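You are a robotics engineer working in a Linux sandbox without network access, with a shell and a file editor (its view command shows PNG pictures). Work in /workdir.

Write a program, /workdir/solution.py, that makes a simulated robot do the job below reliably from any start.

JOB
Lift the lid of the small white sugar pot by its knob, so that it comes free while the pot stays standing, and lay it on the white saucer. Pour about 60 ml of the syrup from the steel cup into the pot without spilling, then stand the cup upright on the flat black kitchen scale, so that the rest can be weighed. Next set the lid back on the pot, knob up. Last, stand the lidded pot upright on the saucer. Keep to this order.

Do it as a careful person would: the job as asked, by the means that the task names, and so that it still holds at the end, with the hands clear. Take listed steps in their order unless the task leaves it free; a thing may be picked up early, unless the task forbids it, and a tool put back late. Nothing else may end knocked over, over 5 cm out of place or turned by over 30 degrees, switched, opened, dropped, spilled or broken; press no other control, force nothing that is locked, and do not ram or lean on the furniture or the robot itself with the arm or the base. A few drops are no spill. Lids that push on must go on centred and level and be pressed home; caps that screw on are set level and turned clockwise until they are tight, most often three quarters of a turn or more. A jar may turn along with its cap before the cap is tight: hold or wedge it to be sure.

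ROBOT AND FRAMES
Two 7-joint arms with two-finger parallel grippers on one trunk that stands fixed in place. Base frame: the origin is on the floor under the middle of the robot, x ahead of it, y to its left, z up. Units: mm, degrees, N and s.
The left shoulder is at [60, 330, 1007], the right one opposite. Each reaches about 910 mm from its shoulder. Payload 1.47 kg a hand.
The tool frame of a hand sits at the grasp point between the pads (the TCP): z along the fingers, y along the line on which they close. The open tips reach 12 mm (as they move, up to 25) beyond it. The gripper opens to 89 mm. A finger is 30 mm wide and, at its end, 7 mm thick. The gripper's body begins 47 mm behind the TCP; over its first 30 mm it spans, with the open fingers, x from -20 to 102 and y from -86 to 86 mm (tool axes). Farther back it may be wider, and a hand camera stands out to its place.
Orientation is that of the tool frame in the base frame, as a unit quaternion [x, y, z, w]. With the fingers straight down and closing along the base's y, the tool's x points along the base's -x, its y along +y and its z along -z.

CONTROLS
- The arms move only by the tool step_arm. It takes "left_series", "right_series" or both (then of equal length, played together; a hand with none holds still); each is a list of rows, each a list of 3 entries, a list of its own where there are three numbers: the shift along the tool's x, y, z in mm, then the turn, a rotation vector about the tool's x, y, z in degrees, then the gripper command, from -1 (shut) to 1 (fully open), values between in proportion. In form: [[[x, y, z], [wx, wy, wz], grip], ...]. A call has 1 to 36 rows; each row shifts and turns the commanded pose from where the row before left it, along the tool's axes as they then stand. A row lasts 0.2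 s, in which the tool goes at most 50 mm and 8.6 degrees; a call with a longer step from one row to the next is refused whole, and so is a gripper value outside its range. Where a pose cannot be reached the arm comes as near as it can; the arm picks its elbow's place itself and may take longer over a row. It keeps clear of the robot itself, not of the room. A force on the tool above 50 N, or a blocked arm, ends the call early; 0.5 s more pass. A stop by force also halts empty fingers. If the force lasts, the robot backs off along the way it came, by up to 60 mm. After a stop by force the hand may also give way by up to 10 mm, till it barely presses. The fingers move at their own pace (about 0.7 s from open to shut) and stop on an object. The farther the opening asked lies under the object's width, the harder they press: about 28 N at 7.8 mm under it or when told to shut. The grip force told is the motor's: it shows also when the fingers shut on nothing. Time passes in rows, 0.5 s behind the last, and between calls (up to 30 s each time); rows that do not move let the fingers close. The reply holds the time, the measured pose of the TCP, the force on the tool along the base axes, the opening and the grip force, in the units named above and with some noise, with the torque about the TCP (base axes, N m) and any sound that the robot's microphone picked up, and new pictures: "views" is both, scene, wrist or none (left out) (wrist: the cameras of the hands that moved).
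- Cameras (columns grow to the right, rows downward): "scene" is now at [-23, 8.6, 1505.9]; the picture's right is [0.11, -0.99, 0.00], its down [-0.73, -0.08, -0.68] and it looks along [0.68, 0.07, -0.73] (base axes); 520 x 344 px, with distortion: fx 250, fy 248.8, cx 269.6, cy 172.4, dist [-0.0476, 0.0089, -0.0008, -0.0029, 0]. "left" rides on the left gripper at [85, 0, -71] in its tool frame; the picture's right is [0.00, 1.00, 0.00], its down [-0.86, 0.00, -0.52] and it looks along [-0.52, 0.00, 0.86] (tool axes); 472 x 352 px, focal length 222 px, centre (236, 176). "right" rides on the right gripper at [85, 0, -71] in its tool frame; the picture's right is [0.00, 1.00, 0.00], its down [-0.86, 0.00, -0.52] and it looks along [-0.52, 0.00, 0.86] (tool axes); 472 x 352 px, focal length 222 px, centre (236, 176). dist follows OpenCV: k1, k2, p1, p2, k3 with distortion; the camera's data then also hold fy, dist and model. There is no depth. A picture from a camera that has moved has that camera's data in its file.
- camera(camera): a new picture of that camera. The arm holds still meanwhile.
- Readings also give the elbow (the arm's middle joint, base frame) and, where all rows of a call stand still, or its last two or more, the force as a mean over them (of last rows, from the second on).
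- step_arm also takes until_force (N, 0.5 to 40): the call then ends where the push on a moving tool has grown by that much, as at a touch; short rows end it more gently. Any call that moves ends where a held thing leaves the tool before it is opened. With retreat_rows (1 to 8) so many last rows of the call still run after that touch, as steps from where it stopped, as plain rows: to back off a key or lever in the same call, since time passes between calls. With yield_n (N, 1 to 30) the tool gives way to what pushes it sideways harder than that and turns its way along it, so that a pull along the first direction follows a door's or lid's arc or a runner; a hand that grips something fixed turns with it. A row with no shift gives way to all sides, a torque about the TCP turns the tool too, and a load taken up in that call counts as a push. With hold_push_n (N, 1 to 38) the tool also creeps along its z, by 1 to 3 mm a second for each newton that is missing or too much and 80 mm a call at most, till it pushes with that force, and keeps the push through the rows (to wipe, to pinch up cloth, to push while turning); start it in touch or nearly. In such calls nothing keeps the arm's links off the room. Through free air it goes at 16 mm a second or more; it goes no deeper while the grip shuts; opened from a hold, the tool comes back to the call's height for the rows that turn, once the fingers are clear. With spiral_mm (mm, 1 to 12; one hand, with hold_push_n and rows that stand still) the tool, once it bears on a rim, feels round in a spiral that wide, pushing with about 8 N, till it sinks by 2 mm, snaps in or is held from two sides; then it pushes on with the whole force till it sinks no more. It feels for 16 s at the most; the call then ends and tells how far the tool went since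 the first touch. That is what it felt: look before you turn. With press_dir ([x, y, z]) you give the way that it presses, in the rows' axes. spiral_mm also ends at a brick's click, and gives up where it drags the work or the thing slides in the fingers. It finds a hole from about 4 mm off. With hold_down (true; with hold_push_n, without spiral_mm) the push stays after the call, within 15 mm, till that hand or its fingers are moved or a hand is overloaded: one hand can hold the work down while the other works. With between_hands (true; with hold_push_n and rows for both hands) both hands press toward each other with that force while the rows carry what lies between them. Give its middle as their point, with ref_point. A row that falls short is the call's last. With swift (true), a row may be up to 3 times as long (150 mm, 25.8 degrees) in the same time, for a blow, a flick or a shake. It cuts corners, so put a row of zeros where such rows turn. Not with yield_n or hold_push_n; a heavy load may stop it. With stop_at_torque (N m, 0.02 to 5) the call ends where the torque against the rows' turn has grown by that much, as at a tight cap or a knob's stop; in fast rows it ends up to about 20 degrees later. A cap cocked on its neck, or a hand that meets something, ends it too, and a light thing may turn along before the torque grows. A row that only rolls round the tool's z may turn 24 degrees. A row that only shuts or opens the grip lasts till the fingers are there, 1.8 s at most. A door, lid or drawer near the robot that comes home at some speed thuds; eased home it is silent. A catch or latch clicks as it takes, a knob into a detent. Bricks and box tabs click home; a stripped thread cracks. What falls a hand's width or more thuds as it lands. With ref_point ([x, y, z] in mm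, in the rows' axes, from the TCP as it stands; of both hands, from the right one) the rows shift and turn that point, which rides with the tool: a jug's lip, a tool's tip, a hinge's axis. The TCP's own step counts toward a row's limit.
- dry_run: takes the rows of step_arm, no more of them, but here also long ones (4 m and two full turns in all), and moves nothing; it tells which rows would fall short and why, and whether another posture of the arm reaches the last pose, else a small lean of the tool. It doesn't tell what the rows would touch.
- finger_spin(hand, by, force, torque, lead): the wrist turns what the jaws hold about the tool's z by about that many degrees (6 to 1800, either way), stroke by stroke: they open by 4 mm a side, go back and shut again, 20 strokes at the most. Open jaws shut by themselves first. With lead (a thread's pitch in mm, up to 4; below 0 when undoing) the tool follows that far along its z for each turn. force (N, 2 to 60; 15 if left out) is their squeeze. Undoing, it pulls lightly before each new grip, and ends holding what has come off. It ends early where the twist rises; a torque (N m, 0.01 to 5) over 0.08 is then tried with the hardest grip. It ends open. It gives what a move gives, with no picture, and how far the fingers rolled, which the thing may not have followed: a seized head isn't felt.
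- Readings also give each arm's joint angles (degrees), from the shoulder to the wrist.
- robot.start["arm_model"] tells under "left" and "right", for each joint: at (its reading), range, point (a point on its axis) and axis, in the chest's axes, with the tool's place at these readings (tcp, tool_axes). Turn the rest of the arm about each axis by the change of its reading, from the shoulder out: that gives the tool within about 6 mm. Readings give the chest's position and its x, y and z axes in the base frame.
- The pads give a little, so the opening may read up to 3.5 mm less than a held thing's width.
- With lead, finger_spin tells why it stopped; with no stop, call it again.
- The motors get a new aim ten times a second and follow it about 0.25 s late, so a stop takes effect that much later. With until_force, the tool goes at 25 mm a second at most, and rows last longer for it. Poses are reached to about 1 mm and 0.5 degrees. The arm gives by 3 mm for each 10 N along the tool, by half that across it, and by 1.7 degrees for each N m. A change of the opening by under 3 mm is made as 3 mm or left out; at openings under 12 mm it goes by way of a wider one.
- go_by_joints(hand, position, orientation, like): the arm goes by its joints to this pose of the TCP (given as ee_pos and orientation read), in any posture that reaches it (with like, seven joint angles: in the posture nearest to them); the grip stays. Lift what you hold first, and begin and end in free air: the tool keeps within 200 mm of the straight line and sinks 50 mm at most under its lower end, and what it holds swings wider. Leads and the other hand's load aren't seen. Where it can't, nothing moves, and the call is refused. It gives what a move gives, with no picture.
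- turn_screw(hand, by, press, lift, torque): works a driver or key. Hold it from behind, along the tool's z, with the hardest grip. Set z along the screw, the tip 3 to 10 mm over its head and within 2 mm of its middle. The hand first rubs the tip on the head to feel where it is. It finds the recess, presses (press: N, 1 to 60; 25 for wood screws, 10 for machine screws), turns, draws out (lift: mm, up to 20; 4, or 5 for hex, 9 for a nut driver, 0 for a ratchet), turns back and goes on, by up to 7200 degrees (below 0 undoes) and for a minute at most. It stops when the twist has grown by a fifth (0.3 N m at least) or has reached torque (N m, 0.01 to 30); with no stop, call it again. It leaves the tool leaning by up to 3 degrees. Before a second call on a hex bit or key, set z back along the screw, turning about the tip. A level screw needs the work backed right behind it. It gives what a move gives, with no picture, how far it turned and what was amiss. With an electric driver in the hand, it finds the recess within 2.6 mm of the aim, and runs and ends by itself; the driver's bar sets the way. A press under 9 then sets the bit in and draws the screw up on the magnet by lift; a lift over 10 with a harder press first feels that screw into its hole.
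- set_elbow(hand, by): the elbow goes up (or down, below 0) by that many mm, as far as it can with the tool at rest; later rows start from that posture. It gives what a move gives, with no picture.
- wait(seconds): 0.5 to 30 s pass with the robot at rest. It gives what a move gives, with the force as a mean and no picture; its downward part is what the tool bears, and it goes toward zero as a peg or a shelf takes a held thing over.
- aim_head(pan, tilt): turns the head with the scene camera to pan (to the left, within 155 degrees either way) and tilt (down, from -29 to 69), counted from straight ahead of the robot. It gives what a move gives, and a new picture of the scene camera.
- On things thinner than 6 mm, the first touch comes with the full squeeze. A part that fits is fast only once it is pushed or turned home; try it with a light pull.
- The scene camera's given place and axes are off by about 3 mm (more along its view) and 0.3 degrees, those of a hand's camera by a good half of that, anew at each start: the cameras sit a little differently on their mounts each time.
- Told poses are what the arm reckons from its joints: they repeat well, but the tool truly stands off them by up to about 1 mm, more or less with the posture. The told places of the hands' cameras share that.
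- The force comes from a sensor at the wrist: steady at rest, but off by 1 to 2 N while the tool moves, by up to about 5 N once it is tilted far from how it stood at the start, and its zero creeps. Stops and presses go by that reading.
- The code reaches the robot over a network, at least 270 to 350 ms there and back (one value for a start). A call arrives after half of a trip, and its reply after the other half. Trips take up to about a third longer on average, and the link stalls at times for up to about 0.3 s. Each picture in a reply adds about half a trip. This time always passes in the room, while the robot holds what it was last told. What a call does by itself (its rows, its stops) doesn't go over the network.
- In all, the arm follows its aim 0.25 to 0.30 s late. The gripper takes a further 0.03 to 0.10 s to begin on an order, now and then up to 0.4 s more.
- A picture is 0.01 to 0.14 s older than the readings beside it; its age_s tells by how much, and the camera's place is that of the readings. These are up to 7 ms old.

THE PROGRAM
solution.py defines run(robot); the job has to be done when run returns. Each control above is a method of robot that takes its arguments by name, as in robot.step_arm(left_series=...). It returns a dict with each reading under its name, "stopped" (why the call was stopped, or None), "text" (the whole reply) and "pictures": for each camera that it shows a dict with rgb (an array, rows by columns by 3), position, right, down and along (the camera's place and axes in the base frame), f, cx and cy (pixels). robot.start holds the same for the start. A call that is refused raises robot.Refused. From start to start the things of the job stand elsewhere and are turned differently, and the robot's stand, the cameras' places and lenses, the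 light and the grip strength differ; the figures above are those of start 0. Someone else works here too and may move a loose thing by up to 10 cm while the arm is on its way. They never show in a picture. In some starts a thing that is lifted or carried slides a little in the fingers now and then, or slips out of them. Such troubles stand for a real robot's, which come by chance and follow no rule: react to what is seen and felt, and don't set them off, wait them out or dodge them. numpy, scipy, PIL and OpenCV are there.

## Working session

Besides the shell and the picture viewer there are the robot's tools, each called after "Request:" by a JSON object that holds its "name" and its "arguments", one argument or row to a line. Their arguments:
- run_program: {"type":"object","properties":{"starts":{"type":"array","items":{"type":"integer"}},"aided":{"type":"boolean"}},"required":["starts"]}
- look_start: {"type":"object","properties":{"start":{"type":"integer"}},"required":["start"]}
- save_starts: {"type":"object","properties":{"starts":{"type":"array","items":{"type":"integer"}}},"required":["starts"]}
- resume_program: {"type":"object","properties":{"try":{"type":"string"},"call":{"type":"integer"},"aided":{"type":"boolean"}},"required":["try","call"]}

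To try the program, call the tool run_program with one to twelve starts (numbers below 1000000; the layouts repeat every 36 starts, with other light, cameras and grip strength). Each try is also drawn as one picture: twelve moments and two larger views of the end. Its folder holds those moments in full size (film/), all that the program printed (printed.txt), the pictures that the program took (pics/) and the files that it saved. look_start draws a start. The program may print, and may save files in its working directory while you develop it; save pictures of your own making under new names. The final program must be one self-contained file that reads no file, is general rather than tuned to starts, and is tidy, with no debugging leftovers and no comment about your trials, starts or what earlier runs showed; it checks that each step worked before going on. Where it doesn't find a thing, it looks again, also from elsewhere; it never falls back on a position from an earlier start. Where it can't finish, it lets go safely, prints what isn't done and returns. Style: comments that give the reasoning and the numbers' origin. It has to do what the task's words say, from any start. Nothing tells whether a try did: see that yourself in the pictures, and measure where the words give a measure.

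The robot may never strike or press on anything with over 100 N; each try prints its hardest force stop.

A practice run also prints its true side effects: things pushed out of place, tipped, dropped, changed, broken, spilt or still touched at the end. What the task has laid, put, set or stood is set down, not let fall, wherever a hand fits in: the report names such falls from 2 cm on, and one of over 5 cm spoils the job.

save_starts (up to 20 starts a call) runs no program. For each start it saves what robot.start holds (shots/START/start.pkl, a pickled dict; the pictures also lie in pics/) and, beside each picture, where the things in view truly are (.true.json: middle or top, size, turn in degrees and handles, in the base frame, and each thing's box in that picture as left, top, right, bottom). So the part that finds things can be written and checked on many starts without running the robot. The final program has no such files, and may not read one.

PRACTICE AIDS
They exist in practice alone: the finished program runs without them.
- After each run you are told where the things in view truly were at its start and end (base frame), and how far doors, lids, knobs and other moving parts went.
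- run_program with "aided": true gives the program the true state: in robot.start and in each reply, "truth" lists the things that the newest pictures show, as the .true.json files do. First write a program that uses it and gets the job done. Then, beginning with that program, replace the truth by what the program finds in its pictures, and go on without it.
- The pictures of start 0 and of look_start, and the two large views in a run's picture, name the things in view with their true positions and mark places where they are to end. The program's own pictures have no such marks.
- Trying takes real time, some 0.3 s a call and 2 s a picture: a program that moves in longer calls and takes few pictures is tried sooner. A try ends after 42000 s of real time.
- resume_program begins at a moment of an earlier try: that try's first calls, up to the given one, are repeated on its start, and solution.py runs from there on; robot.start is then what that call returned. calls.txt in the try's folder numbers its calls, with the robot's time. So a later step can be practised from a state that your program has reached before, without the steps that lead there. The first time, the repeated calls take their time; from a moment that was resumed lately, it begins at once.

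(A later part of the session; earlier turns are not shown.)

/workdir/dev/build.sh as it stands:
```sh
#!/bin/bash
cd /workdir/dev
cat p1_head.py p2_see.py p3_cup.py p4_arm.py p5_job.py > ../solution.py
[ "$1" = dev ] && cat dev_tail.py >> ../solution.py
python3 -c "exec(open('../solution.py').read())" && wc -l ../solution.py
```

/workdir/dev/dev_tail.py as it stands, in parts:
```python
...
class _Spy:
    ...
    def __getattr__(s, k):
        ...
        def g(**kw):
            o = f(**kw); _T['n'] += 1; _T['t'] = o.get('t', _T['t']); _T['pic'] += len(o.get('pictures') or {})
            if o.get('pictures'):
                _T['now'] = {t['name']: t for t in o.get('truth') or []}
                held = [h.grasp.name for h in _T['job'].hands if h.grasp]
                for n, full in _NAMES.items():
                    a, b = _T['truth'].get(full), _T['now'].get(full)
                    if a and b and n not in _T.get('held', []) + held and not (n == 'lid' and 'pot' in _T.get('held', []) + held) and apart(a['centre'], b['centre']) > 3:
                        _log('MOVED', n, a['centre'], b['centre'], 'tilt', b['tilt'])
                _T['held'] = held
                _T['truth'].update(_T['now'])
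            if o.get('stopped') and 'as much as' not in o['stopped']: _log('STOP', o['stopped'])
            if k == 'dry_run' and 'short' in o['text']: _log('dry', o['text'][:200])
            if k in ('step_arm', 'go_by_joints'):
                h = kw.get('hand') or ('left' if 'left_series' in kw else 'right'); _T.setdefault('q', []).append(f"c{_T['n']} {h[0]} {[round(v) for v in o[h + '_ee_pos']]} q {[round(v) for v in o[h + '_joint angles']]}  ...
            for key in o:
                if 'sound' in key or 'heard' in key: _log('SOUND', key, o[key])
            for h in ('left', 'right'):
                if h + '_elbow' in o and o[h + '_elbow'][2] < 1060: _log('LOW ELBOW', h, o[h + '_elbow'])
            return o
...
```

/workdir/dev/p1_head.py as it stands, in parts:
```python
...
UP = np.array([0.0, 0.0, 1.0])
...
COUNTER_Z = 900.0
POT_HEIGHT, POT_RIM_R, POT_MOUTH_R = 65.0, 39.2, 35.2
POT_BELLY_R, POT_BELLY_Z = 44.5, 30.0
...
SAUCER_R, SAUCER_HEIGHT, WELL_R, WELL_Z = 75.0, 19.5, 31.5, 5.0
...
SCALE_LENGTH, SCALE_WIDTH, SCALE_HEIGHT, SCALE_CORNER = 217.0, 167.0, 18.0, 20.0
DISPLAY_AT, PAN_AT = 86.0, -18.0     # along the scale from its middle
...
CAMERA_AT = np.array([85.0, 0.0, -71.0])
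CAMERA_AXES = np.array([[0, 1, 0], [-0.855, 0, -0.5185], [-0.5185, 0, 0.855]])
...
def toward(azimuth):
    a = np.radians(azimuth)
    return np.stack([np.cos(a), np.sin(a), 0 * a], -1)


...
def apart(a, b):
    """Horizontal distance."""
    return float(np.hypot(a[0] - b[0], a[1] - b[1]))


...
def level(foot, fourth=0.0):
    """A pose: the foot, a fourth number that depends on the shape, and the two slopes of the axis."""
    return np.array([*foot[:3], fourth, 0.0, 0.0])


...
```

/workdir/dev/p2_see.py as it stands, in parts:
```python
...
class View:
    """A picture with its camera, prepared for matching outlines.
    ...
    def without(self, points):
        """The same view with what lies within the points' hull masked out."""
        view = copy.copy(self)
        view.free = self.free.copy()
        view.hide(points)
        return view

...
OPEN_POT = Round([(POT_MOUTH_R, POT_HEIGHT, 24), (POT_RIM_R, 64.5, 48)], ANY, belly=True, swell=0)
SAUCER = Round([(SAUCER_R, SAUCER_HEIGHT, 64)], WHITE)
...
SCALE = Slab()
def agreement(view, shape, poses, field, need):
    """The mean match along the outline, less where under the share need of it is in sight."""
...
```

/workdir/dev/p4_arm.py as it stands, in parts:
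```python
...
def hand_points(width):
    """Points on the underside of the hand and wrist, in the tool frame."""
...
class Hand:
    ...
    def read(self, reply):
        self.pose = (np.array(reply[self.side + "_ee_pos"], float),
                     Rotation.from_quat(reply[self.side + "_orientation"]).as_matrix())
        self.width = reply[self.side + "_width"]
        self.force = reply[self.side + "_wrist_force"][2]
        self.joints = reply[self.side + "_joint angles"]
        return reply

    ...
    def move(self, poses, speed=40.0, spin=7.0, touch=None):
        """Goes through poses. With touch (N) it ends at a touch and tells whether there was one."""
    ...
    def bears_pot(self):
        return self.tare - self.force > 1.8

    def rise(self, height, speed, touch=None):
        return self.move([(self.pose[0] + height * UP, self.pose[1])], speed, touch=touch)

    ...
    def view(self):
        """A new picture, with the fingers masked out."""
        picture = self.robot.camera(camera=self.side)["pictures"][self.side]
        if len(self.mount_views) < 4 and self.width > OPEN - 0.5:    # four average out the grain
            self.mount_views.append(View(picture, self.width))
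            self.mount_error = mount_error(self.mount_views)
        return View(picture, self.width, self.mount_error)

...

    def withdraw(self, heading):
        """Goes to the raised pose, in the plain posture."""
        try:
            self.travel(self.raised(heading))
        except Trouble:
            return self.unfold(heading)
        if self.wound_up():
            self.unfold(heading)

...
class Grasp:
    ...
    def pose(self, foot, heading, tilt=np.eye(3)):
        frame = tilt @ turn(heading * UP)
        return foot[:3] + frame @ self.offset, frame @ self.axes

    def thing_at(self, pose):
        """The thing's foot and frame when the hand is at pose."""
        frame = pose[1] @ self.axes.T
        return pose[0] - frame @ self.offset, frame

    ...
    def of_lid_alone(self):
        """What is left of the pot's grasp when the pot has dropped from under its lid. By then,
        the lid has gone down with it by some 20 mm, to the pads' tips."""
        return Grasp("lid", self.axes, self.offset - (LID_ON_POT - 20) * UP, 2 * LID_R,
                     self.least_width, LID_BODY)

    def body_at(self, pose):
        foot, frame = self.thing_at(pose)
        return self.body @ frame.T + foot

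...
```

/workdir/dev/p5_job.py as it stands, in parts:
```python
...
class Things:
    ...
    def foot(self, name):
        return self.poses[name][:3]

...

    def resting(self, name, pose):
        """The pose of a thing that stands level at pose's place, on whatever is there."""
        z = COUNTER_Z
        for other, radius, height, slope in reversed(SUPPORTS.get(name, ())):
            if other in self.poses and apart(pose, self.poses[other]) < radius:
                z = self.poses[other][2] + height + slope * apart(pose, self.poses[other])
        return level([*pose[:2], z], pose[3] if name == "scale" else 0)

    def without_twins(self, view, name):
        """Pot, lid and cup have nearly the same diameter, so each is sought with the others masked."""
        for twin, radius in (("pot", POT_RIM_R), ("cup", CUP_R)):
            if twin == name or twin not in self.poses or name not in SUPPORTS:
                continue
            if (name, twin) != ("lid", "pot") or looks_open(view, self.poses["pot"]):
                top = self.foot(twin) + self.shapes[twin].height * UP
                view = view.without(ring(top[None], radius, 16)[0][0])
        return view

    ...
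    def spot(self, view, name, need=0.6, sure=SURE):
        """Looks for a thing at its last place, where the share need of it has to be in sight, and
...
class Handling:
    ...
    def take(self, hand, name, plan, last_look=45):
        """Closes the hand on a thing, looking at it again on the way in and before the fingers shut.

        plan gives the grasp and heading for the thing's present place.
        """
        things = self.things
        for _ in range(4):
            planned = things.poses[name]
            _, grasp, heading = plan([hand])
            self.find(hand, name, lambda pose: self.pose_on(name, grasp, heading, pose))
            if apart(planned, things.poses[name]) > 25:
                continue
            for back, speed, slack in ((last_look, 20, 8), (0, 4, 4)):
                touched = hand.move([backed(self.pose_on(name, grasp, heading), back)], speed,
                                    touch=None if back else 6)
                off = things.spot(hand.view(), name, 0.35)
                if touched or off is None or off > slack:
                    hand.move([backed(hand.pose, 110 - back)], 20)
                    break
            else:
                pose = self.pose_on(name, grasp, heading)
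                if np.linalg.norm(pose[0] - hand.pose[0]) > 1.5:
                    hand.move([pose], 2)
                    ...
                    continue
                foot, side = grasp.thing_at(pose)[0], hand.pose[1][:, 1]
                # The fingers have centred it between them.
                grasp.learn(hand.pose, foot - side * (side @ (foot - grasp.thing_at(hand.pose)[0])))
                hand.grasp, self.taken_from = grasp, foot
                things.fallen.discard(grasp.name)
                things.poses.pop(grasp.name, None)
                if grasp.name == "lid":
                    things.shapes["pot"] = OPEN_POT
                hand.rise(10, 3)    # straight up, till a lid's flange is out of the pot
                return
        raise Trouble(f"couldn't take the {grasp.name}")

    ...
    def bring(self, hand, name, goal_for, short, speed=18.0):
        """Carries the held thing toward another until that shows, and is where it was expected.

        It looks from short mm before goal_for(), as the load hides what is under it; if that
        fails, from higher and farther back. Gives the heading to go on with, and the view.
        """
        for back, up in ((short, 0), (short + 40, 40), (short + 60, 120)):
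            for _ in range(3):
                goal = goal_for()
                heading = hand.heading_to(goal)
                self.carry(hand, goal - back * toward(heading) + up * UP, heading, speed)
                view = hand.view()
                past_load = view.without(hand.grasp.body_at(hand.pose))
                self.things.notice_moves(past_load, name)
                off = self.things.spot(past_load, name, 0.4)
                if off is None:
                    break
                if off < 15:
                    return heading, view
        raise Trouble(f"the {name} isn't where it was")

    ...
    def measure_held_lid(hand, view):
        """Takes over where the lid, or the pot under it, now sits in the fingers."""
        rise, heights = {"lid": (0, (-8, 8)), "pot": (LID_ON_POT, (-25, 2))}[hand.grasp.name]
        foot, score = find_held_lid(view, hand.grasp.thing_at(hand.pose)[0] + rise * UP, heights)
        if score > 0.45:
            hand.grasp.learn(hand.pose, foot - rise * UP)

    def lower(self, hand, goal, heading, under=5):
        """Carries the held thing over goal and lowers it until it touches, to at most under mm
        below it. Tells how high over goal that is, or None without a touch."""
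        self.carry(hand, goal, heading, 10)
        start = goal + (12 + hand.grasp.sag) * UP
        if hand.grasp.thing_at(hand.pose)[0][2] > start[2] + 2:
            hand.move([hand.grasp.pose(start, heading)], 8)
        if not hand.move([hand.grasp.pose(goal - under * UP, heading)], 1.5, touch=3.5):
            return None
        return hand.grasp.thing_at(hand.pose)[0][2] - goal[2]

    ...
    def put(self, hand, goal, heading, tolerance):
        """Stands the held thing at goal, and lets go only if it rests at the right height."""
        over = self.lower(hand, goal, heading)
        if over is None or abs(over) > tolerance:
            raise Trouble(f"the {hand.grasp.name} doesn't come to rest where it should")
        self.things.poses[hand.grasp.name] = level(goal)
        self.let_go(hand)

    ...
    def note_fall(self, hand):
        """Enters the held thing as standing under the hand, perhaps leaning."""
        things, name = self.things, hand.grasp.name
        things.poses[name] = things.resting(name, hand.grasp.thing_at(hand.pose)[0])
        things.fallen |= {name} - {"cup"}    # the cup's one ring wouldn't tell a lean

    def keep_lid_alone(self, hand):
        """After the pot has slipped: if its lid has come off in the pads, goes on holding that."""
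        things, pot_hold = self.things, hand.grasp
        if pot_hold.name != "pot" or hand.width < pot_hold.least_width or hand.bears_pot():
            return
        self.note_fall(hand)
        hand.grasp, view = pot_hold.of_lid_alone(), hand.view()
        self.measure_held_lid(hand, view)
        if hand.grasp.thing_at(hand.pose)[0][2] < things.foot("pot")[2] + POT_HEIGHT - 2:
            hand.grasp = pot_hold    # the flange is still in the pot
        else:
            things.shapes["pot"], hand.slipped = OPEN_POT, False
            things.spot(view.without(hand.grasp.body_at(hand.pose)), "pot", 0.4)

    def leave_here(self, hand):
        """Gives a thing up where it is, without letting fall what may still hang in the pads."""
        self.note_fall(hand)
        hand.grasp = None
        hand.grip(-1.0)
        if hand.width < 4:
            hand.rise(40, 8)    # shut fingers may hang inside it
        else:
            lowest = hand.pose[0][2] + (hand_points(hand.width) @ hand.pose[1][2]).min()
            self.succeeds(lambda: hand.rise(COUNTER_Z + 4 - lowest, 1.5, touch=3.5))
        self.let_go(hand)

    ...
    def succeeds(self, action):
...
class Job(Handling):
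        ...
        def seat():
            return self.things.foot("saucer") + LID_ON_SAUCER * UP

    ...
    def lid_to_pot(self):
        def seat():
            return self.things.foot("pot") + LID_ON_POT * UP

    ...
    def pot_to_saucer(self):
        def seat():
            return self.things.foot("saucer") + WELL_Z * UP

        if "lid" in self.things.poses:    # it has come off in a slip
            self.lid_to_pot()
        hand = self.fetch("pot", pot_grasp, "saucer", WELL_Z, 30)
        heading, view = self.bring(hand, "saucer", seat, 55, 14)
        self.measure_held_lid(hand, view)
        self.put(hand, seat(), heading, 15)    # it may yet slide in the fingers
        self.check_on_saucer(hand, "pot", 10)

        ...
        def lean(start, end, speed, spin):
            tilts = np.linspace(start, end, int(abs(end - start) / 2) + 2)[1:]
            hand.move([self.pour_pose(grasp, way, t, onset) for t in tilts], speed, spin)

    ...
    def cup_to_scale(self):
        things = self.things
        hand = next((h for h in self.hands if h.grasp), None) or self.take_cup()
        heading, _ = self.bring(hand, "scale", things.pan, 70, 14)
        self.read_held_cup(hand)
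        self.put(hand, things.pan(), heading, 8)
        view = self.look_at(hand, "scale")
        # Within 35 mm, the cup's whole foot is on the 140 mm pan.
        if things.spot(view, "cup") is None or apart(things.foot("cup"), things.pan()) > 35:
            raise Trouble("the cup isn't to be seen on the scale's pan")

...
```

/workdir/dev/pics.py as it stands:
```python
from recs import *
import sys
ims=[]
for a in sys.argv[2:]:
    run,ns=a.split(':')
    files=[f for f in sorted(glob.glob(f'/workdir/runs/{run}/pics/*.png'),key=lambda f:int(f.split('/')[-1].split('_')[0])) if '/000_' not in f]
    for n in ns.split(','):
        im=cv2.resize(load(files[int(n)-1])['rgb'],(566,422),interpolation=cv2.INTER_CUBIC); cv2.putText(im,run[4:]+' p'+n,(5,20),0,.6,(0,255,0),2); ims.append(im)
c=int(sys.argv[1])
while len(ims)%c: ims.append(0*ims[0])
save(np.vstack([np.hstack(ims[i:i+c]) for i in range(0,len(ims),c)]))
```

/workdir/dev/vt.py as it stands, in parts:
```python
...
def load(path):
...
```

```bash
cd /workdir; python3 - <<'E'
import glob,json,os
import numpy as np
rows=[]
for d in sorted(glob.glob('shots/*'),key=lambda d:int(d.split('/')[-1])):
    s=int(d.split('/')[-1])
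    if s>=36: continue
    T={}
    for f in glob.glob(d+'/pics/*.true.json'):
        j=json.load(open(f))
        for t in (j if isinstance(j,list) else j.get('things',[])):
            T[t['name']]=t
    print(s,' '.join(f"{n[:3]+n[-2:]}{[round(v) for v in T[n]['centre'][:2]]}" for n in ('sugar bowl','steel grounds cup','saucer','kitchen scale') if n in T), [n for n in T if n not in ('sugar bowl','steel grounds cup','saucer','kitchen scale','sugar bowl lid')])
E
```

```text
0 sugwl[580, 100] steup[531, -120] sauer[536, 367] kitle[530, -270] ['kitchen scale pan', 'kitchen scale tare button']
1 sugwl[680, 190] steup[574, 137] sauer[775, 383] ['kitchen scale pan']
2 sugwl[680, 250] steup[476, 187] sauer[628, 417] kitle[630, -120] ['kitchen scale pan']
3 sugwl[581, 100] steup[481, -86] sauer[565, 386] ['kitchen scale pan']
4 sugwl[680, 303] steup[629, 135] sauer[520, 378] kitle[630, -67] ['kitchen scale pan']
5 sugwl[565, 50] steup[460, -130] sauer[487, 335] ['kitchen scale pan']
6 sugwl[581, 100] steup[752, -100] sauer[680, 280] kitle[531, -270] ['kitchen scale pan']
7 sugwl[555, 150] steup[693, 92] sauer[610, 362] kitle[505, -220] ['kitchen scale pan', 'kitchen scale tare button']
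8 sugwl[680, 289] steup[638, 118] sauer[728, 576] kitle[630, -81] ['kitchen scale pan', 'kitchen scale tare button']
9 sugwl[777, 50] steup[843, -49] sauer[839, 217] ['kitchen scale pan']
10 sugwl[760, 100] steup[711, -94] sauer[775, 418] ['kitchen scale pan']
11 sugwl[680, 25] steup[685, -102] sauer[553, 254] ['kitchen scale pan']
12 sugwl[680, 34] steup[846, -97] sauer[790, 221] kitle[630, -336] ['kitchen scale pan']
13 sugwl[607, 100] steup[568, -100] sauer[609, 343] ['kitchen scale pan']
14 sugwl[680, 239] steup[521, 37] sauer[752, 460] ['kitchen scale pan']
15 sugwl[559, 100] steup[735, -54] sauer[491, 356] ['kitchen scale pan']
16 sugwl[730, 198] steup[526, -3] sauer[565, 292] ['kitchen scale pan']
17 sugwl[599, 50] steup[511, -151] sauer[615, 325] ['kitchen scale pan']
18 sugwl[680, 262] steup[655, 58] sauer[670, 430] ['kitchen scale pan']
19 sugwl[730, 165] steup[908, -128] sauer[521, 343] ['kitchen scale pan']
20 sugwl[598, 100] steup[737, -101] sauer[685, 335] kitle[548, -270] ['kitchen scale pan', 'kitchen scale tare button']
21 sugwl[680, 230] steup[804, 169] sauer[541, 470] kitle[630, -140] ['kitchen scale pan']
22 sugwl[580, 50] steup[558, -128] sauer[591, 323] ['kitchen scale pan']
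23 sugwl[579, 150] steup[793, -76] sauer[494, 325] kitle[529, -220] ['kitchen scale pan']
24 sugwl[609, 150] steup[577, 50] sauer[476, 398] kitle[559, -220] ['kitchen scale pan']
25 sugwl[580, 150] steup[714, -51] sauer[542, 369] ['kitchen scale pan']
26 sugwl[730, 203] steup[588, 210] sauer[638, 393] ['kitchen scale pan']
27 sugwl[680, 136] steup[562, -27] sauer[648, 431] kitle[630, -234] ['kitchen scale pan', 'kitchen scale tare button']
28 sugwl[602, 150] steup[562, -60] sauer[721, 334] kitle[552, -220] ['kitchen scale pan', 'kitchen scale tare button']
29 sugwl[680, 321] steup[472, 114] sauer[524, 562] kitle[630, -49] ['kitchen scale pan', 'kitchen scale tare button']
30 sugwl[618, 150] steup[777, 17] sauer[686, 392] ['kitchen scale pan']
31 sugwl[680, 233] steup[649, 94] sauer[746, 433] kitle[630, -137] ['kitchen scale pan', 'kitchen scale tare button']
32 sugwl[753, 100] steup[520, -100] sauer[731, 321] ['kitchen scale pan']
33 sugwl[562, 100] steup[755, -136] sauer[627, 291] kitle[512, -270] ['kitchen scale pan', 'kitchen scale tare button']
34 sugwl[320, 461] steup[632, 465] sauer[137, 595] kitle[546, 164] ['kitchen scale pan', 'kitchen scale tare button']
35 sugwl[680, 157] steup[562, 75] sauer[627, 421] kitle[630, -213] ['kitchen scale pan']
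```

```bash
cd /workdir/dev; cat > t22.py <<'E'
from recs import *
exec(open('/workdir/dev/p4_arm.py').read())
def synth(pose,width):
    tcp,R=pose; ax=(R@CAMERA_AXES.T).T
    return View(dict(rgb=np.random.randint(0,255,(352,472,3)),right=ax[0],down=ax[1],along=ax[2],position=tcp+R@CAMERA_AT,f=222,cx=236,cy=176),width)
for name,mk,shape,z,pitches in (('pot',pot_grasp,SAUCER,40.5,(15,25,35,45)),('cup',cup_grasp,SCALE,32,(38,45,58))):
  for p in pitches:
    out=[]
    for short in (0,20,35,55,70):
        g=mk(p); pose=g.pose(np.array([600.-short,0,900+z]),0); v=synth(pose,g.width).without(g.body_at(pose))
        s=[agreement(v,shape,level(np.array([600,0,900.])-(PAN_AT*toward(a) if shape is SCALE else 0),a)[None],v.plain,.4)[1][0] for a in ((0,90,180,45) if shape is SCALE else (0,))]
        out.append(f"{short}:"+'/'.join(f'{x:.2f}' for x in s))
    print(name,p,*out)
E
python3 t22.py; grep -h "spot scale" ../runs/015_*/dev.log | awk '{print $8,$9,$10,$11,$12,$13}' | head -8
```

```text
pot 15 0:0.52 20:0.59 35:0.69 55:0.73 70:0.64
pot 25 0:0.47 20:0.56 35:0.64 55:0.72 70:0.75
pot 35 0:0.42 20:0.52 35:0.58 55:0.68 70:0.72
pot 45 0:0.39 20:0.47 35:0.53 55:0.63 70:0.67
cup 38 0:0.67/0.62/0.29/0.71 20:0.71/0.79/0.33/0.76 35:0.71/0.81/0.37/0.77 55:0.75/0.83/0.40/0.75 70:0.54/0.85/0.40/0.71
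cup 45 0:0.63/0.54/0.24/0.63 20:0.67/0.69/0.29/0.73 35:0.71/0.79/0.33/0.79 55:0.72/0.81/0.37/0.79 70:0.75/0.83/0.40/0.79
cup 58 0:0.19/0.37/0.00/0.37 20:0.43/0.48/0.08/0.50 35:0.52/0.66/0.16/0.62 55:0.63/0.79/0.33/0.75 70:0.67/0.79/0.29/0.75
[630.6 -83.1 900. -0.1] sc 0.99
[631.2 -83.1 900. -0.3] sc 0.99
[630.5 -83.1 900. -0.1] sc 0.99
[ 629.6 -343.8 900. -0.1] sc
[ 630.1 -343.8 900. -0.3] sc
[ 629.6 -344.1 900. -0.2] sc
[ 630.9 -343.3 900. -0.7] sc
[ 629.7 -344. 900. -0.1] sc
```

```bash
cd /workdir/dev; cp p5_job.py p5_v15.py; cp p4_arm.py p4_v15.py; python3 - <<'E'
def sub(f, pairs):
    s=open(f).read()
    for a,b in pairs:
        assert s.count(a)==1,(a,s.count(a))
        s=s.replace(a,b)
    open(f,'w').write(s)
sub('p4_arm.py',[
('''    def rise(self, height''','''    def lowest(self):
        """The height of the fingertips' lowest corner."""
        return self.pose[0][2] + (hand_points(self.width) @ self.pose[1][2]).min()

    def rise(self, height'''),
('''    def withdraw(self, heading):''','''    def right_elbow(self):
        """With the elbow swung aside, the first and third joints whirl to their ends when the
        upper arm passes the vertical; with the elbow at its highest, they don't."""
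        if abs(self.joints[2]) > 25:
            self.read(self.robot.set_elbow(hand=self.side, by=100))

    def withdraw(self, heading):'''),
])
sub('p5_job.py',[
('''    def resting(self, name, pose):''','''    def uncover_pot(self):
        """From now on the pot is open. Without the knob, too little of it shows to tell a lean."""
        self.shapes["pot"] = OPEN_POT
        self.fallen.discard("pot")

    def resting(self, name, pose):'''),
('''                    things.shapes["pot"] = OPEN_POT
''','''                    things.uncover_pot()
'''),
('''        for back, up in ((short, 0)''','''        hand.right_elbow()
        for back, up in ((short, 0)'''),
('''        start = goal + (12 + hand.grasp.sag) * UP
        if hand.grasp.thing_at(hand.pose)[0][2] > start[2] + 2:
            hand.move([hand.grasp.pose(start, heading)], 8)
''',''),
('''        things, pot_hold = self.things, hand.grasp
        if pot_hold.name != "pot" or hand.width < pot_hold.least_width or hand.bears_pot():
            return
        self.note_fall(hand)
        hand.grasp, view = pot_hold.of_lid_alone(), hand.view()
        self.measure_held_lid(hand, view)
        if hand.grasp.thing_at(hand.pose)[0][2] < things.foot("pot")[2] + POT_HEIGHT - 2:
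            hand.grasp = pot_hold    # the flange is still in the pot
        else:
            things.shapes["pot"], hand.slipped = OPEN_POT, False
            things.spot(view.without(hand.grasp.body_at(hand.pose)), "pot", 0.4)
''','''        things = self.things
        if hand.grasp.name != "pot" or hand.width < hand.grasp.least_width or hand.bears_pot():
            return
        self.note_fall(hand)
        if hand.lowest() > things.foot("pot")[2] + POT_HEIGHT + 5:    # else they are on its rim
            hand.grasp, hand.slipped, view = hand.grasp.of_lid_alone(), False, hand.view()
            self.measure_held_lid(hand, view)
            things.uncover_pot()
            things.spot(view.without(hand.grasp.body_at(hand.pose)), "pot", 0.4)
'''),
('''            lowest = hand.pose[0][2] + (hand_points(hand.width) @ hand.pose[1][2]).min()
            self.succeeds(lambda: hand.rise(COUNTER_Z + 4 - lowest, 1.5, touch=3.5))
''','''            self.succeeds(lambda: hand.rise(COUNTER_Z + 4 - hand.lowest(), 1.5, touch=3.5))
'''),
('''        if "lid" in self.things.poses:    # it has come off in a slip
            self.lid_to_pot()
''','''        if "lid" in self.things.poses or self.things.lid_askew():    # after a slip
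            self.lid_to_pot()
'''),
('''seat, 55, 14)''','''seat, 20, 14)'''),
('''self.put(hand, seat(), heading, 15)''','''self.put(hand, seat(), heading, 30)'''),
('''things.pan, 70, 14)''','''things.pan, 35, 14)'''),
('''    def without_twins(self''','''    def lid_askew(self):
        """Whether the fallen pot's lid leans, though there is nothing for the pot to lean on."""
        pot = self.poses["pot"]
        return np.hypot(*pot[4:]) > 0.05 and all(
            apart(pot, self.poses[other]) > radius + POT_BELLY_R
            for other, radius in (("saucer", SAUCER_R), ("scale", SCALE_LENGTH / 2)))

    def without_twins(self'''),
])
E
sed -i 's/right_elbow/lift_elbow/' p4_arm.py p5_job.py; grep -n "lift_elbow" p*.py; sed -i "s/if k in ('step_arm', 'go_by_joints'):/if k in ('step_arm', 'go_by_joints', 'set_elbow'):/; s/' UNFOLD' \* (k != 'step_arm')/(' '+k) * (k != 'step_arm')/" dev_tail.py; ./build.sh dev
```

```text
p4_arm.py:170:    def lift_elbow(self):
p5_job.py:288:        hand.lift_elbow()
1529 ../solution.py
```

Request:
{"name": "run_program", "arguments": {
  "starts": [44,58,47,63,64,66,67,69],
  "aided": true
}}

```text
start 44: the program ran to its end; ended at 250 s after 128 calls; force stops 0; side effects: none; picture: runs/016_start44/film.png
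truly, at the start (base frame, mm): sugar bowl lid middle [680.0, 289.0, 976.0], turned 0.0 degrees; saucer middle [728.0, 576.0, 910.0], turned -59.0 degrees; steel grounds cup middle [638.0, 118.0, 943.0], turned 107.0 degrees; sugar bowl middle [680.0, 289.0, 932.0], turned 0.0 degrees; kitchen scale pan top [612.0, -81.0, 918.0], turned 90.0 degrees; kitchen scale middle [630.0, -81.0, 909.0], turned 90.0 degrees
truly, at the end (base frame, mm): sugar bowl lid middle [729.0, 578.0, 982.0], turned 24.0 degrees; saucer middle [728.0, 576.0, 910.0], turned -59.0 degrees; steel grounds cup middle [613.0, -81.0, 961.0], turned 90.0 degrees; sugar bowl middle [730.0, 579.0, 939.0], turned 24.0 degrees; kitchen scale pan top [612.0, -81.0, 918.0], turned 90.0 degrees
truly, parts that move: kitchen scale tare button slides from 0 (shut) to 2 (open) mm: -0 at the start, -0 to -0 on the way, -0 at the end; top near back drawers near drawer slides from 0 (shut) to 475 (open) mm: 0 at the start, 0 to 0 on the way, 0 at the end; second near back drawers near drawer slides from 0 (shut) to 475 (open) mm: 0 at the start, 0 to 0 on the way, 0 at the end
Done, with about 61 ml poured.

start 58: the program ran to its end; ended at 242 s after 126 calls; force stops 0; side effects: none; picture: runs/016_start58/film.png
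truly, at the start (base frame, mm): sugar bowl lid middle [580.0, 50.0, 976.0], turned 0.0 degrees; saucer middle [591.0, 323.0, 910.0], turned 86.0 degrees; steel grounds cup middle [558.0, -128.0, 943.0], turned 123.0 degrees; sugar bowl middle [580.0, 50.0, 932.0], turned 0.0 degrees; kitchen scale pan top [512.0, -320.0, 918.0], turned 90.0 degrees; kitchen scale middle [530.0, -320.0, 909.0], turned 90.0 degrees; kitchen scale tare button middle [616.0, -265.0, 919.0], slid to -0.0 (shut 0.0, open 2.0)
truly, at the end (base frame, mm): sugar bowl lid middle [592.0, 324.0, 982.0], turned 28.0 degrees; saucer middle [591.0, 323.0, 910.0], turned 86.0 degrees; steel grounds cup middle [513.0, -320.0, 961.0], turned 111.0 degrees; sugar bowl middle [591.0, 323.0, 939.0], turned 28.0 degrees; kitchen scale pan top [512.0, -320.0, 918.0], turned 90.0 degrees; kitchen scale middle [530.0, -320.0, 909.0], turned 90.0 degrees; kitchen scale tare button middle [616.0, -265.0, 919.0], slid to -0.0 (shut 0.0, open 2.0)
truly, parts that move: kitchen scale tare button slides from 0 (shut) to 2 (open) mm: -0 at the start, -0 to -0 on the way, -0 at the end; top near back drawers near drawer slides from 0 (shut) to 475 (open) mm: 0 at the start, 0 to 0 on the way, 0 at the end; second near back drawers near drawer slides from 0 (shut) to 475 (open) mm: 0 at the start, 0 to 0 on the way, 0 at the end
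Done, with about 56 ml poured.

start 47: the program ran to its end; ended at 319 s after 153 calls; force stops 0; side effects: none; picture: runs/016_start47/film.png
truly, at the start (base frame, mm): sugar bowl lid middle [680.0, 25.0, 976.0], turned 0.0 degrees; saucer middle [553.0, 254.0, 910.0], turned -174.0 degrees; steel grounds cup middle [685.0, -102.0, 943.0], turned -40.0 degrees; sugar bowl middle [680.0, 25.0, 932.0], turned 0.0 degrees; kitchen scale pan top [612.0, -345.0, 918.0], turned 90.0 degrees
truly, at the end (base frame, mm): sugar bowl lid middle [555.0, 254.0, 982.0], turned 17.0 degrees; saucer middle [553.0, 254.0, 910.0], turned -174.0 degrees; steel grounds cup middle [611.0, -345.0, 961.0], turned -56.0 degrees; sugar bowl middle [555.0, 254.0, 939.0], turned 18.0 degrees; kitchen scale pan top [612.0, -345.0, 918.0], turned 90.0 degrees; kitchen scale middle [630.0, -345.0, 909.0], turned 90.0 degrees
truly, parts that move: kitchen scale tare button slides from 0 (shut) to 2 (open) mm: -0 at the start, -0 to -0 on the way, -0 at the end; top near back drawers near drawer slides from 0 (shut) to 475 (open) mm: 0 at the start, 0 to 0 on the way, 0 at the end; second near back drawers near drawer slides from 0 (shut) to 475 (open) mm: 0 at the start, 0 to 0 on the way, 0 at the end
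Done, with about 63 ml poured.

start 63: the program ran to its end; ended at 349 s after 174 calls; force stops 0; side effects: sugar bowl tipped; picture: runs/016_start63/film.png
truly, at the start (base frame, mm): sugar bowl lid middle [680.0, 136.0, 976.0], turned 0.0 degrees; saucer middle [648.0, 431.0, 910.0], turned -91.0 degrees; steel grounds cup middle [562.0, -27.0, 943.0], turned 36.0 degrees; sugar bowl middle [680.0, 136.0, 932.0], turned 0.0 degrees; kitchen scale pan top [612.0, -234.0, 918.0], turned 90.0 degrees
truly, at the end (base frame, mm): sugar bowl lid middle [623.0, 192.0, 918.0], turned -83.0 degrees; saucer middle [651.0, 433.0, 910.0], turned -93.0 degrees; steel grounds cup middle [612.0, -234.0, 961.0], turned 28.0 degrees; sugar bowl middle [686.0, 315.0, 941.0], turned 12.0 degrees; kitchen scale pan top [612.0, -234.0, 918.0], turned 90.0 degrees
truly, parts that move: kitchen scale tare button slides from 0 (shut) to 2 (open) mm: -0 at the start, -0 to -0 on the way, -0 at the end; top near back drawers near drawer slides from 0 (shut) to 475 (open) mm: 0 at the start, 0 to 0 on the way, 0 at the end; second near back drawers near drawer slides from 0 (shut) to 475 (open) mm: 0 at the start, 0 to 0 on the way, 0 at the end
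228s c117 p35 TROUBLE the pot slipped out of the fingers
228s c118 p36 MOVED saucer [648.0, 431.0, 910.0] [651.0, 429.0, 919.0] tilt 17
235s c119 p36 TROUBLE the lid slipped out of the fingers
247s c126 p37 MOVED saucer [651.0, 429.0, 919.0] [651.0, 433.0, 910.0] tilt 0
269s c139 p42 MOVED lid [671.0, 174.0, 918.0] [610.0, 115.0, 918.0] tilt 0
298s c151 p46 MOVED pot [645.0, 326.0, 941.0] [654.0, 326.0, 941.0] tilt 23
307s c155 p47 MOVED pot [654.0, 326.0, 941.0] [686.0, 315.0, 941.0] tilt 60
314s c159 p49 TROUBLE the pot isn't where it was
344s c173 p52 TROUBLE no arm can take the lid where it has to go
348s c174 p52 TROUBLE no arm can take the lid where it has to go
348s c174 p52 TROUBLE no arm can take the lid where it has to go
Not done: standing the pot on the saucer

start 64: the program ran to its end; ended at 249 s after 126 calls; force stops 0; side effects: none; picture: runs/016_start64/film.png
truly, at the start (base frame, mm): sugar bowl lid middle [602.0, 150.0, 976.0], turned 0.0 degrees; saucer middle [721.0, 334.0, 910.0], turned -170.0 degrees; steel grounds cup middle [562.0, -60.0, 943.0], turned 111.0 degrees; sugar bowl middle [602.0, 150.0, 932.0], turned 0.0 degrees; kitchen scale pan top [534.0, -220.0, 918.0], turned 90.0 degrees; kitchen scale middle [552.0, -220.0, 909.0], turned 90.0 degrees; kitchen scale tare button middle [638.0, -165.0, 919.0], slid to -0.0 (shut 0.0, open 2.0)
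truly, at the end (base frame, mm): sugar bowl lid middle [723.0, 334.0, 982.0], turned 17.0 degrees; saucer middle [721.0, 334.0, 910.0], turned -170.0 degrees; steel grounds cup middle [533.0, -220.0, 961.0], turned 114.0 degrees; sugar bowl middle [723.0, 334.0, 939.0], turned 18.0 degrees; kitchen scale pan top [534.0, -220.0, 918.0], turned 90.0 degrees
truly, parts that move: kitchen scale tare button slides from 0 (shut) to 2 (open) mm: -0 at the start, -0 to -0 on the way, -0 at the end; top near back drawers near drawer slides from 0 (shut) to 475 (open) mm: 0 at the start, 0 to 0 on the way, 0 at the end; second near back drawers near drawer slides from 0 (shut) to 475 (open) mm: 0 at the start, 0 to 0 on the way, 0 at the end
Done, with about 58 ml poured.

start 66: the program ran to its end; ended at 303 s after 147 calls; force stops 0; side effects: none; picture: runs/016_start66/film.png
truly, at the start (base frame, mm): sugar bowl lid middle [618.0, 150.0, 976.0], turned 0.0 degrees; saucer middle [686.0, 392.0, 910.0], turned -57.0 degrees; steel grounds cup middle [777.0, 17.0, 943.0], turned 92.0 degrees; sugar bowl middle [618.0, 150.0, 932.0], turned 0.0 degrees; kitchen scale pan top [550.0, -220.0, 918.0], turned 90.0 degrees
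truly, at the end (base frame, mm): sugar bowl lid middle [687.0, 393.0, 982.0], turned 23.0 degrees; saucer middle [686.0, 392.0, 910.0], turned -57.0 degrees; steel grounds cup middle [551.0, -221.0, 961.0], turned 68.0 degrees; sugar bowl middle [686.0, 393.0, 939.0], turned 24.0 degrees; kitchen scale pan top [550.0, -220.0, 918.0], turned 90.0 degrees
truly, parts that move: kitchen scale tare button slides from 0 (shut) to 2 (open) mm: -0 at the start, -0 to -0 on the way, -0 at the end; top near back drawers near drawer slides from 0 (shut) to 475 (open) mm: 0 at the start, 0 to 0 on the way, 0 at the end; second near back drawers near drawer slides from 0 (shut) to 475 (open) mm: 0 at the start, 0 to 0 on the way, 0 at the end
Done, with about 63 ml poured.

start 67: the program ran to its end; ended at 236 s after 125 calls; force stops 0; side effects: none; picture: runs/016_start67/film.png
truly, at the start (base frame, mm): sugar bowl lid middle [680.0, 233.0, 976.0], turned 0.0 degrees; saucer middle [746.0, 433.0, 910.0], turned -165.0 degrees; steel grounds cup middle [649.0, 94.0, 943.0], turned 177.0 degrees; sugar bowl middle [680.0, 233.0, 932.0], turned 0.0 degrees; kitchen scale pan top [612.0, -137.0, 918.0], turned 90.0 degrees; kitchen scale middle [630.0, -137.0, 909.0], turned 90.0 degrees; kitchen scale tare button middle [716.0, -82.0, 919.0], slid to -0.0 (shut 0.0, open 2.0)
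truly, at the end (base frame, mm): sugar bowl lid middle [747.0, 432.0, 982.0], turned 18.0 degrees; saucer middle [746.0, 433.0, 910.0], turned -165.0 degrees; steel grounds cup middle [612.0, -138.0, 961.0], turned 158.0 degrees; sugar bowl middle [747.0, 432.0, 939.0], turned 17.0 degrees; kitchen scale pan top [612.0, -137.0, 918.0], turned 90.0 degrees
truly, parts that move: kitchen scale tare button slides from 0 (shut) to 2 (open) mm: -0 at the start, -0 to -0 on the way, -0 at the end; top near back drawers near drawer slides from 0 (shut) to 475 (open) mm: 0 at the start, 0 to 0 on the way, 0 at the end; second near back drawers near drawer slides from 0 (shut) to 475 (open) mm: 0 at the start, 0 to 0 on the way, 0 at the end
Done, with about 65 ml poured.

start 69: the program ran to its end; ended at 289 s after 146 calls; force stops 0; side effects: none; picture: runs/016_start69/film.png
truly, at the start (base frame, mm): sugar bowl lid middle [562.0, 100.0, 976.0], turned 0.0 degrees; saucer middle [627.0, 291.0, 910.0], turned 40.0 degrees; steel grounds cup middle [755.0, -136.0, 943.0], turned 180.0 degrees; sugar bowl middle [562.0, 100.0, 932.0], turned 0.0 degrees; kitchen scale pan top [494.0, -270.0, 918.0], turned 90.0 degrees; kitchen scale middle [512.0, -270.0, 909.0], turned 90.0 degrees
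truly, at the end (base frame, mm): sugar bowl lid middle [629.0, 291.0, 982.0], turned 20.0 degrees; saucer middle [627.0, 291.0, 910.0], turned 40.0 degrees; steel grounds cup middle [496.0, -271.0, 961.0], turned 157.0 degrees; sugar bowl middle [628.0, 292.0, 939.0], turned 20.0 degrees; kitchen scale pan top [494.0, -270.0, 918.0], turned 90.0 degrees; kitchen scale middle [512.0, -270.0, 909.0], turned 90.0 degrees
truly, parts that move: kitchen scale tare button slides from 0 (shut) to 2 (open) mm: -0 at the start, -0 to -0 on the way, -0 at the end; top near back drawers near drawer slides from 0 (shut) to 475 (open) mm: 0 at the start, 0 to 0 on the way, 0 at the end; second near back drawers near drawer slides from 0 (shut) to 475 (open) mm: 0 at the start, 0 to 0 on the way, 0 at the end
Done, with about 62 ml poured.
```

```bash
cd /workdir/runs; sed -n '/take left pot/,$p' 016_start63/dev.log | cut -c1-200; sed -n '/^c11[0-9] /p;/^c12[0-3] /p' 016_start63/q.log | cut -c1-120; cd ../dev; python3 pics.py 3 016_start63:36,37,38,42,46,47
```

```text
219s c111 p35 take left pot w 84.9 gf 27.4 pitch 25 spare 143 q [9.0, 19.8, 9.5, 100.7, -6.1, 35.0, 3.8] mount [ 2.3  0.  -0.9]
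228s c117 p35 TROUBLE the pot slipped out of the fingers
Trouble: the pot slipped out of the fingers
228s c118 p36 MOVED saucer [648.0, 431.0, 910.0] [651.0, 429.0, 919.0] tilt 17
228s c118 p36 find_held_lid shift [ 7.9 -5.5 -9.4] sc 0.54 foot [650.4 338.5 968.8] w [76.5] T[646, 334, 947]t30
228s c118 p36 spot pot off None [642.6 344.1 900.    0. ] sc 0.45 seen 0.68 T[644, 336, 896]t10 err 8.2
235s c119 p36 TROUBLE the lid slipped out of the fingers
Trouble: the lid slipped out of the fingers
236s c120 p36 grip w 55.5 z 942.8
238s c121 p36 rise (np.float64(-12.795104210090699), 1.5) True z 942.7 w 55.5
247s c126 p37 MOVED saucer [651.0, 429.0, 919.0] [651.0, 433.0, 910.0] tilt 0
247s c126 p37 spot pot off 16.0 [645.7 328.3 900.   -2. ] sc 0.59 seen 1.00 T[645, 326, 890]t25 err 2.4
250s c128 p38 spot lid off 6.2 [671.  173.4 900.    0. ] sc 0.88 seen 9.00 T[671, 174, 900]t0 err 0.6
259s c132 p39 spot pot off 3.9 [642. 327. 900.  -2.] sc 0.64 seen 1.00 T[645, 326, 890]t25 err 3.2
262s c135 p40 spot lid off 0.5 [670.9 173.9 900.    0. ] sc 0.89 seen 9.00 T[671, 174, 900]t0 err 0.1
265s c137 p41 spot lid off 0.4 [671.1 173.5 900.    0. ] sc 0.94 seen 9.00 T[671, 174, 900]t0 err 0.5
269s c139 p42 MOVED lid [671.0, 174.0, 918.0] [610.0, 115.0, 918.0] tilt 0
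269s c139 p42 spot lid off 85.0 [610.4 113.9 902.2   0. ][11.7 16. ] sc 0.61 seen 9.00 T[610, 115, 900]t0 err 1.1
283s c143 p43 spot lid off 1.3 [609.2 113.4 900.    0. ] sc 0.92 seen 9.00 T[610, 115, 900]t0 err 1.8
286s c145 p44 spot lid off 0.4 [609.6 113.5 900.    0. ] sc 0.95 seen 9.00 T[610, 115, 900]t0 err 1.5
290s c147 p45 spot lid off 0.2 [609.5 113.7 900.    0. ] sc 0.92 seen 9.00 T[610, 115, 900]t0 err 1.4
293s c148 p45 grip w 19.5 z 949.1
294s c149 p45 take left lid w 19.5 gf 27.8 pitch 25 spare 124 q [27.1, 21.1, 4.0, 94.1, -29.3, 65.0, 97.0] mount [ 2.3  0.  -0.9]
298s c151 p46 MOVED pot [645.0, 326.0, 941.0] [654.0, 326.0, 941.0] tilt 23
298s c151 p46 spot pot off 7.3 [649.  325.1 900.   -2. ] sc 0.58 seen 1.00 T[654, 326, 891]t23 err 5.1
298s c151 p46 find_held_lid shift [  0.4  -0.8 -11.5] sc 0.86 foot [567.5 326.4 964.4] w [19.2] T[568, 327, 965]t0
305s c153 p46 lower lid over 17.5 dxy [-0.9  1. ] F [-1.2, 1.3, 1.0] w 19.2
307s c155 p47 MOVED pot [654.0, 326.0, 941.0] [686.0, 315.0, 941.0] tilt 60
307s c155 p47 spot pot off None [649.  325.1 900.   -2. ] sc 0.42 seen 1.00 T[686, 315, 871]t60 err 38.3
311s c157 p48 spot pot off None [649.  325.1 900.   -2. ] sc 0.30 seen 0.89 T[686, 315, 871]t60 err 38.3
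314s c159 p49 spot pot off None [649.  325.1 900.   -2. ] sc 0.28 seen 1.00 T[686, 315, 871]t60 err 38.3
314s c159 p49 TROUBLE the pot isn't where it was
Trouble: the pot isn't where it was
327s c162 p49 lower lid over 6.3 dxy [-0.3  0.4] F [-0.3, 0.7, 0.1] w 19.2
334s c167 p50 spot pot(other) off None [649.  325.1 900.   -2. ] sc 0.40 seen 1.00 T[686, 315, 871]t60 err 38.3
334s c167 p50 spot lid off 4.1 [622.9 191.7 900.   -0.2] sc 0.93 seen 1.00 T[623, 192, 900]t0 err 0.3
342s c171 p51 spot pot off 105.6 [627.8 221.6 900.   -2. ] sc 0.56 seen 1.00 T[686, 315, 871]t60 err 110.0
344s c173 p52 spot pot off 23.7 [624.5 198.2 900.   -2. ] sc 0.56 seen 1.00 T[686, 315, 871]t60 err 132.0
344s c173 p52 TROUBLE no arm can take the lid where it has to go
Trouble: no arm can take the lid where it has to go
348s c174 p52 TROUBLE no arm can take the lid where it has to go
Trouble: no arm can take the lid where it has to go
348s c174 p52 TROUBLE no arm can take the lid where it has to go
Trouble: no arm can take the lid where it has to go
Not done: standing the pot on the saucer
c110 l [684, 133, 962] q [9, 20, 10, 101, -6, 34, 4] w 84.9 F [-0.1, 0.7, -3.1]
c111 l [685, 133, 967] q [9, 20, 10, 101, -6, 35, 4] w 84.9 F [-0.1, 0.5, -2.7]
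c112 l [681, 156, 976] q [7, 17, 9, 103, -4, 35, 3] w 84.9 F [-0.6, 0.2, -3.1]
c113 l [674, 195, 976] q [5, 14, 8, 107, -4, 34, 3] w 84.9 F [-0.4, 0.5, -2.8]
c114 l [667, 234, 976] q [3, 12, 6, 111, -3, 33, 3] w 84.9 F [-0.2, 0.3, -2.9]
c115 l [659, 274, 976] q [1, 9, 5, 114, -2, 32, 2] w 84.9 F [-0.6, 0.5, -3.7]
c116 l [655, 307, 993] q [-1, 7, 3, 114, -1, 34, 1] w 84.9 F [-0.1, 0.4, -3.6]
c117 l [647, 344, 996] q [-3, 5, 1, 115, -1, 35, 1] w 76.5 F [0.0, 0.4, 0.1]
c119 l [676, 179, 943] q [6, 17, 8, 108, -4, 29, 2] w 55.5 F [-0.5, 2.2, 4.1]
c120 l [676, 179, 943] q [6, 17, 8, 108, -4, 29, 2] w 55.5 F [-0.5, 2.0, 4.2]
c121 l [675, 178, 943] q [6, 17, 8, 109, -4, 29, 2] w 55.5 F [-0.2, 0.3, 0.3]
c122 l [674, 178, 943] q [6, 17, 8, 109, -4, 29, 2] w 88.8 F [-0.5, 0.6, 0.4]
c123 l [664, 180, 966] q [6, 14, 9, 109, -3, 32, 2] w 88.8 F [-0.1, 0.7, 0.3]
```

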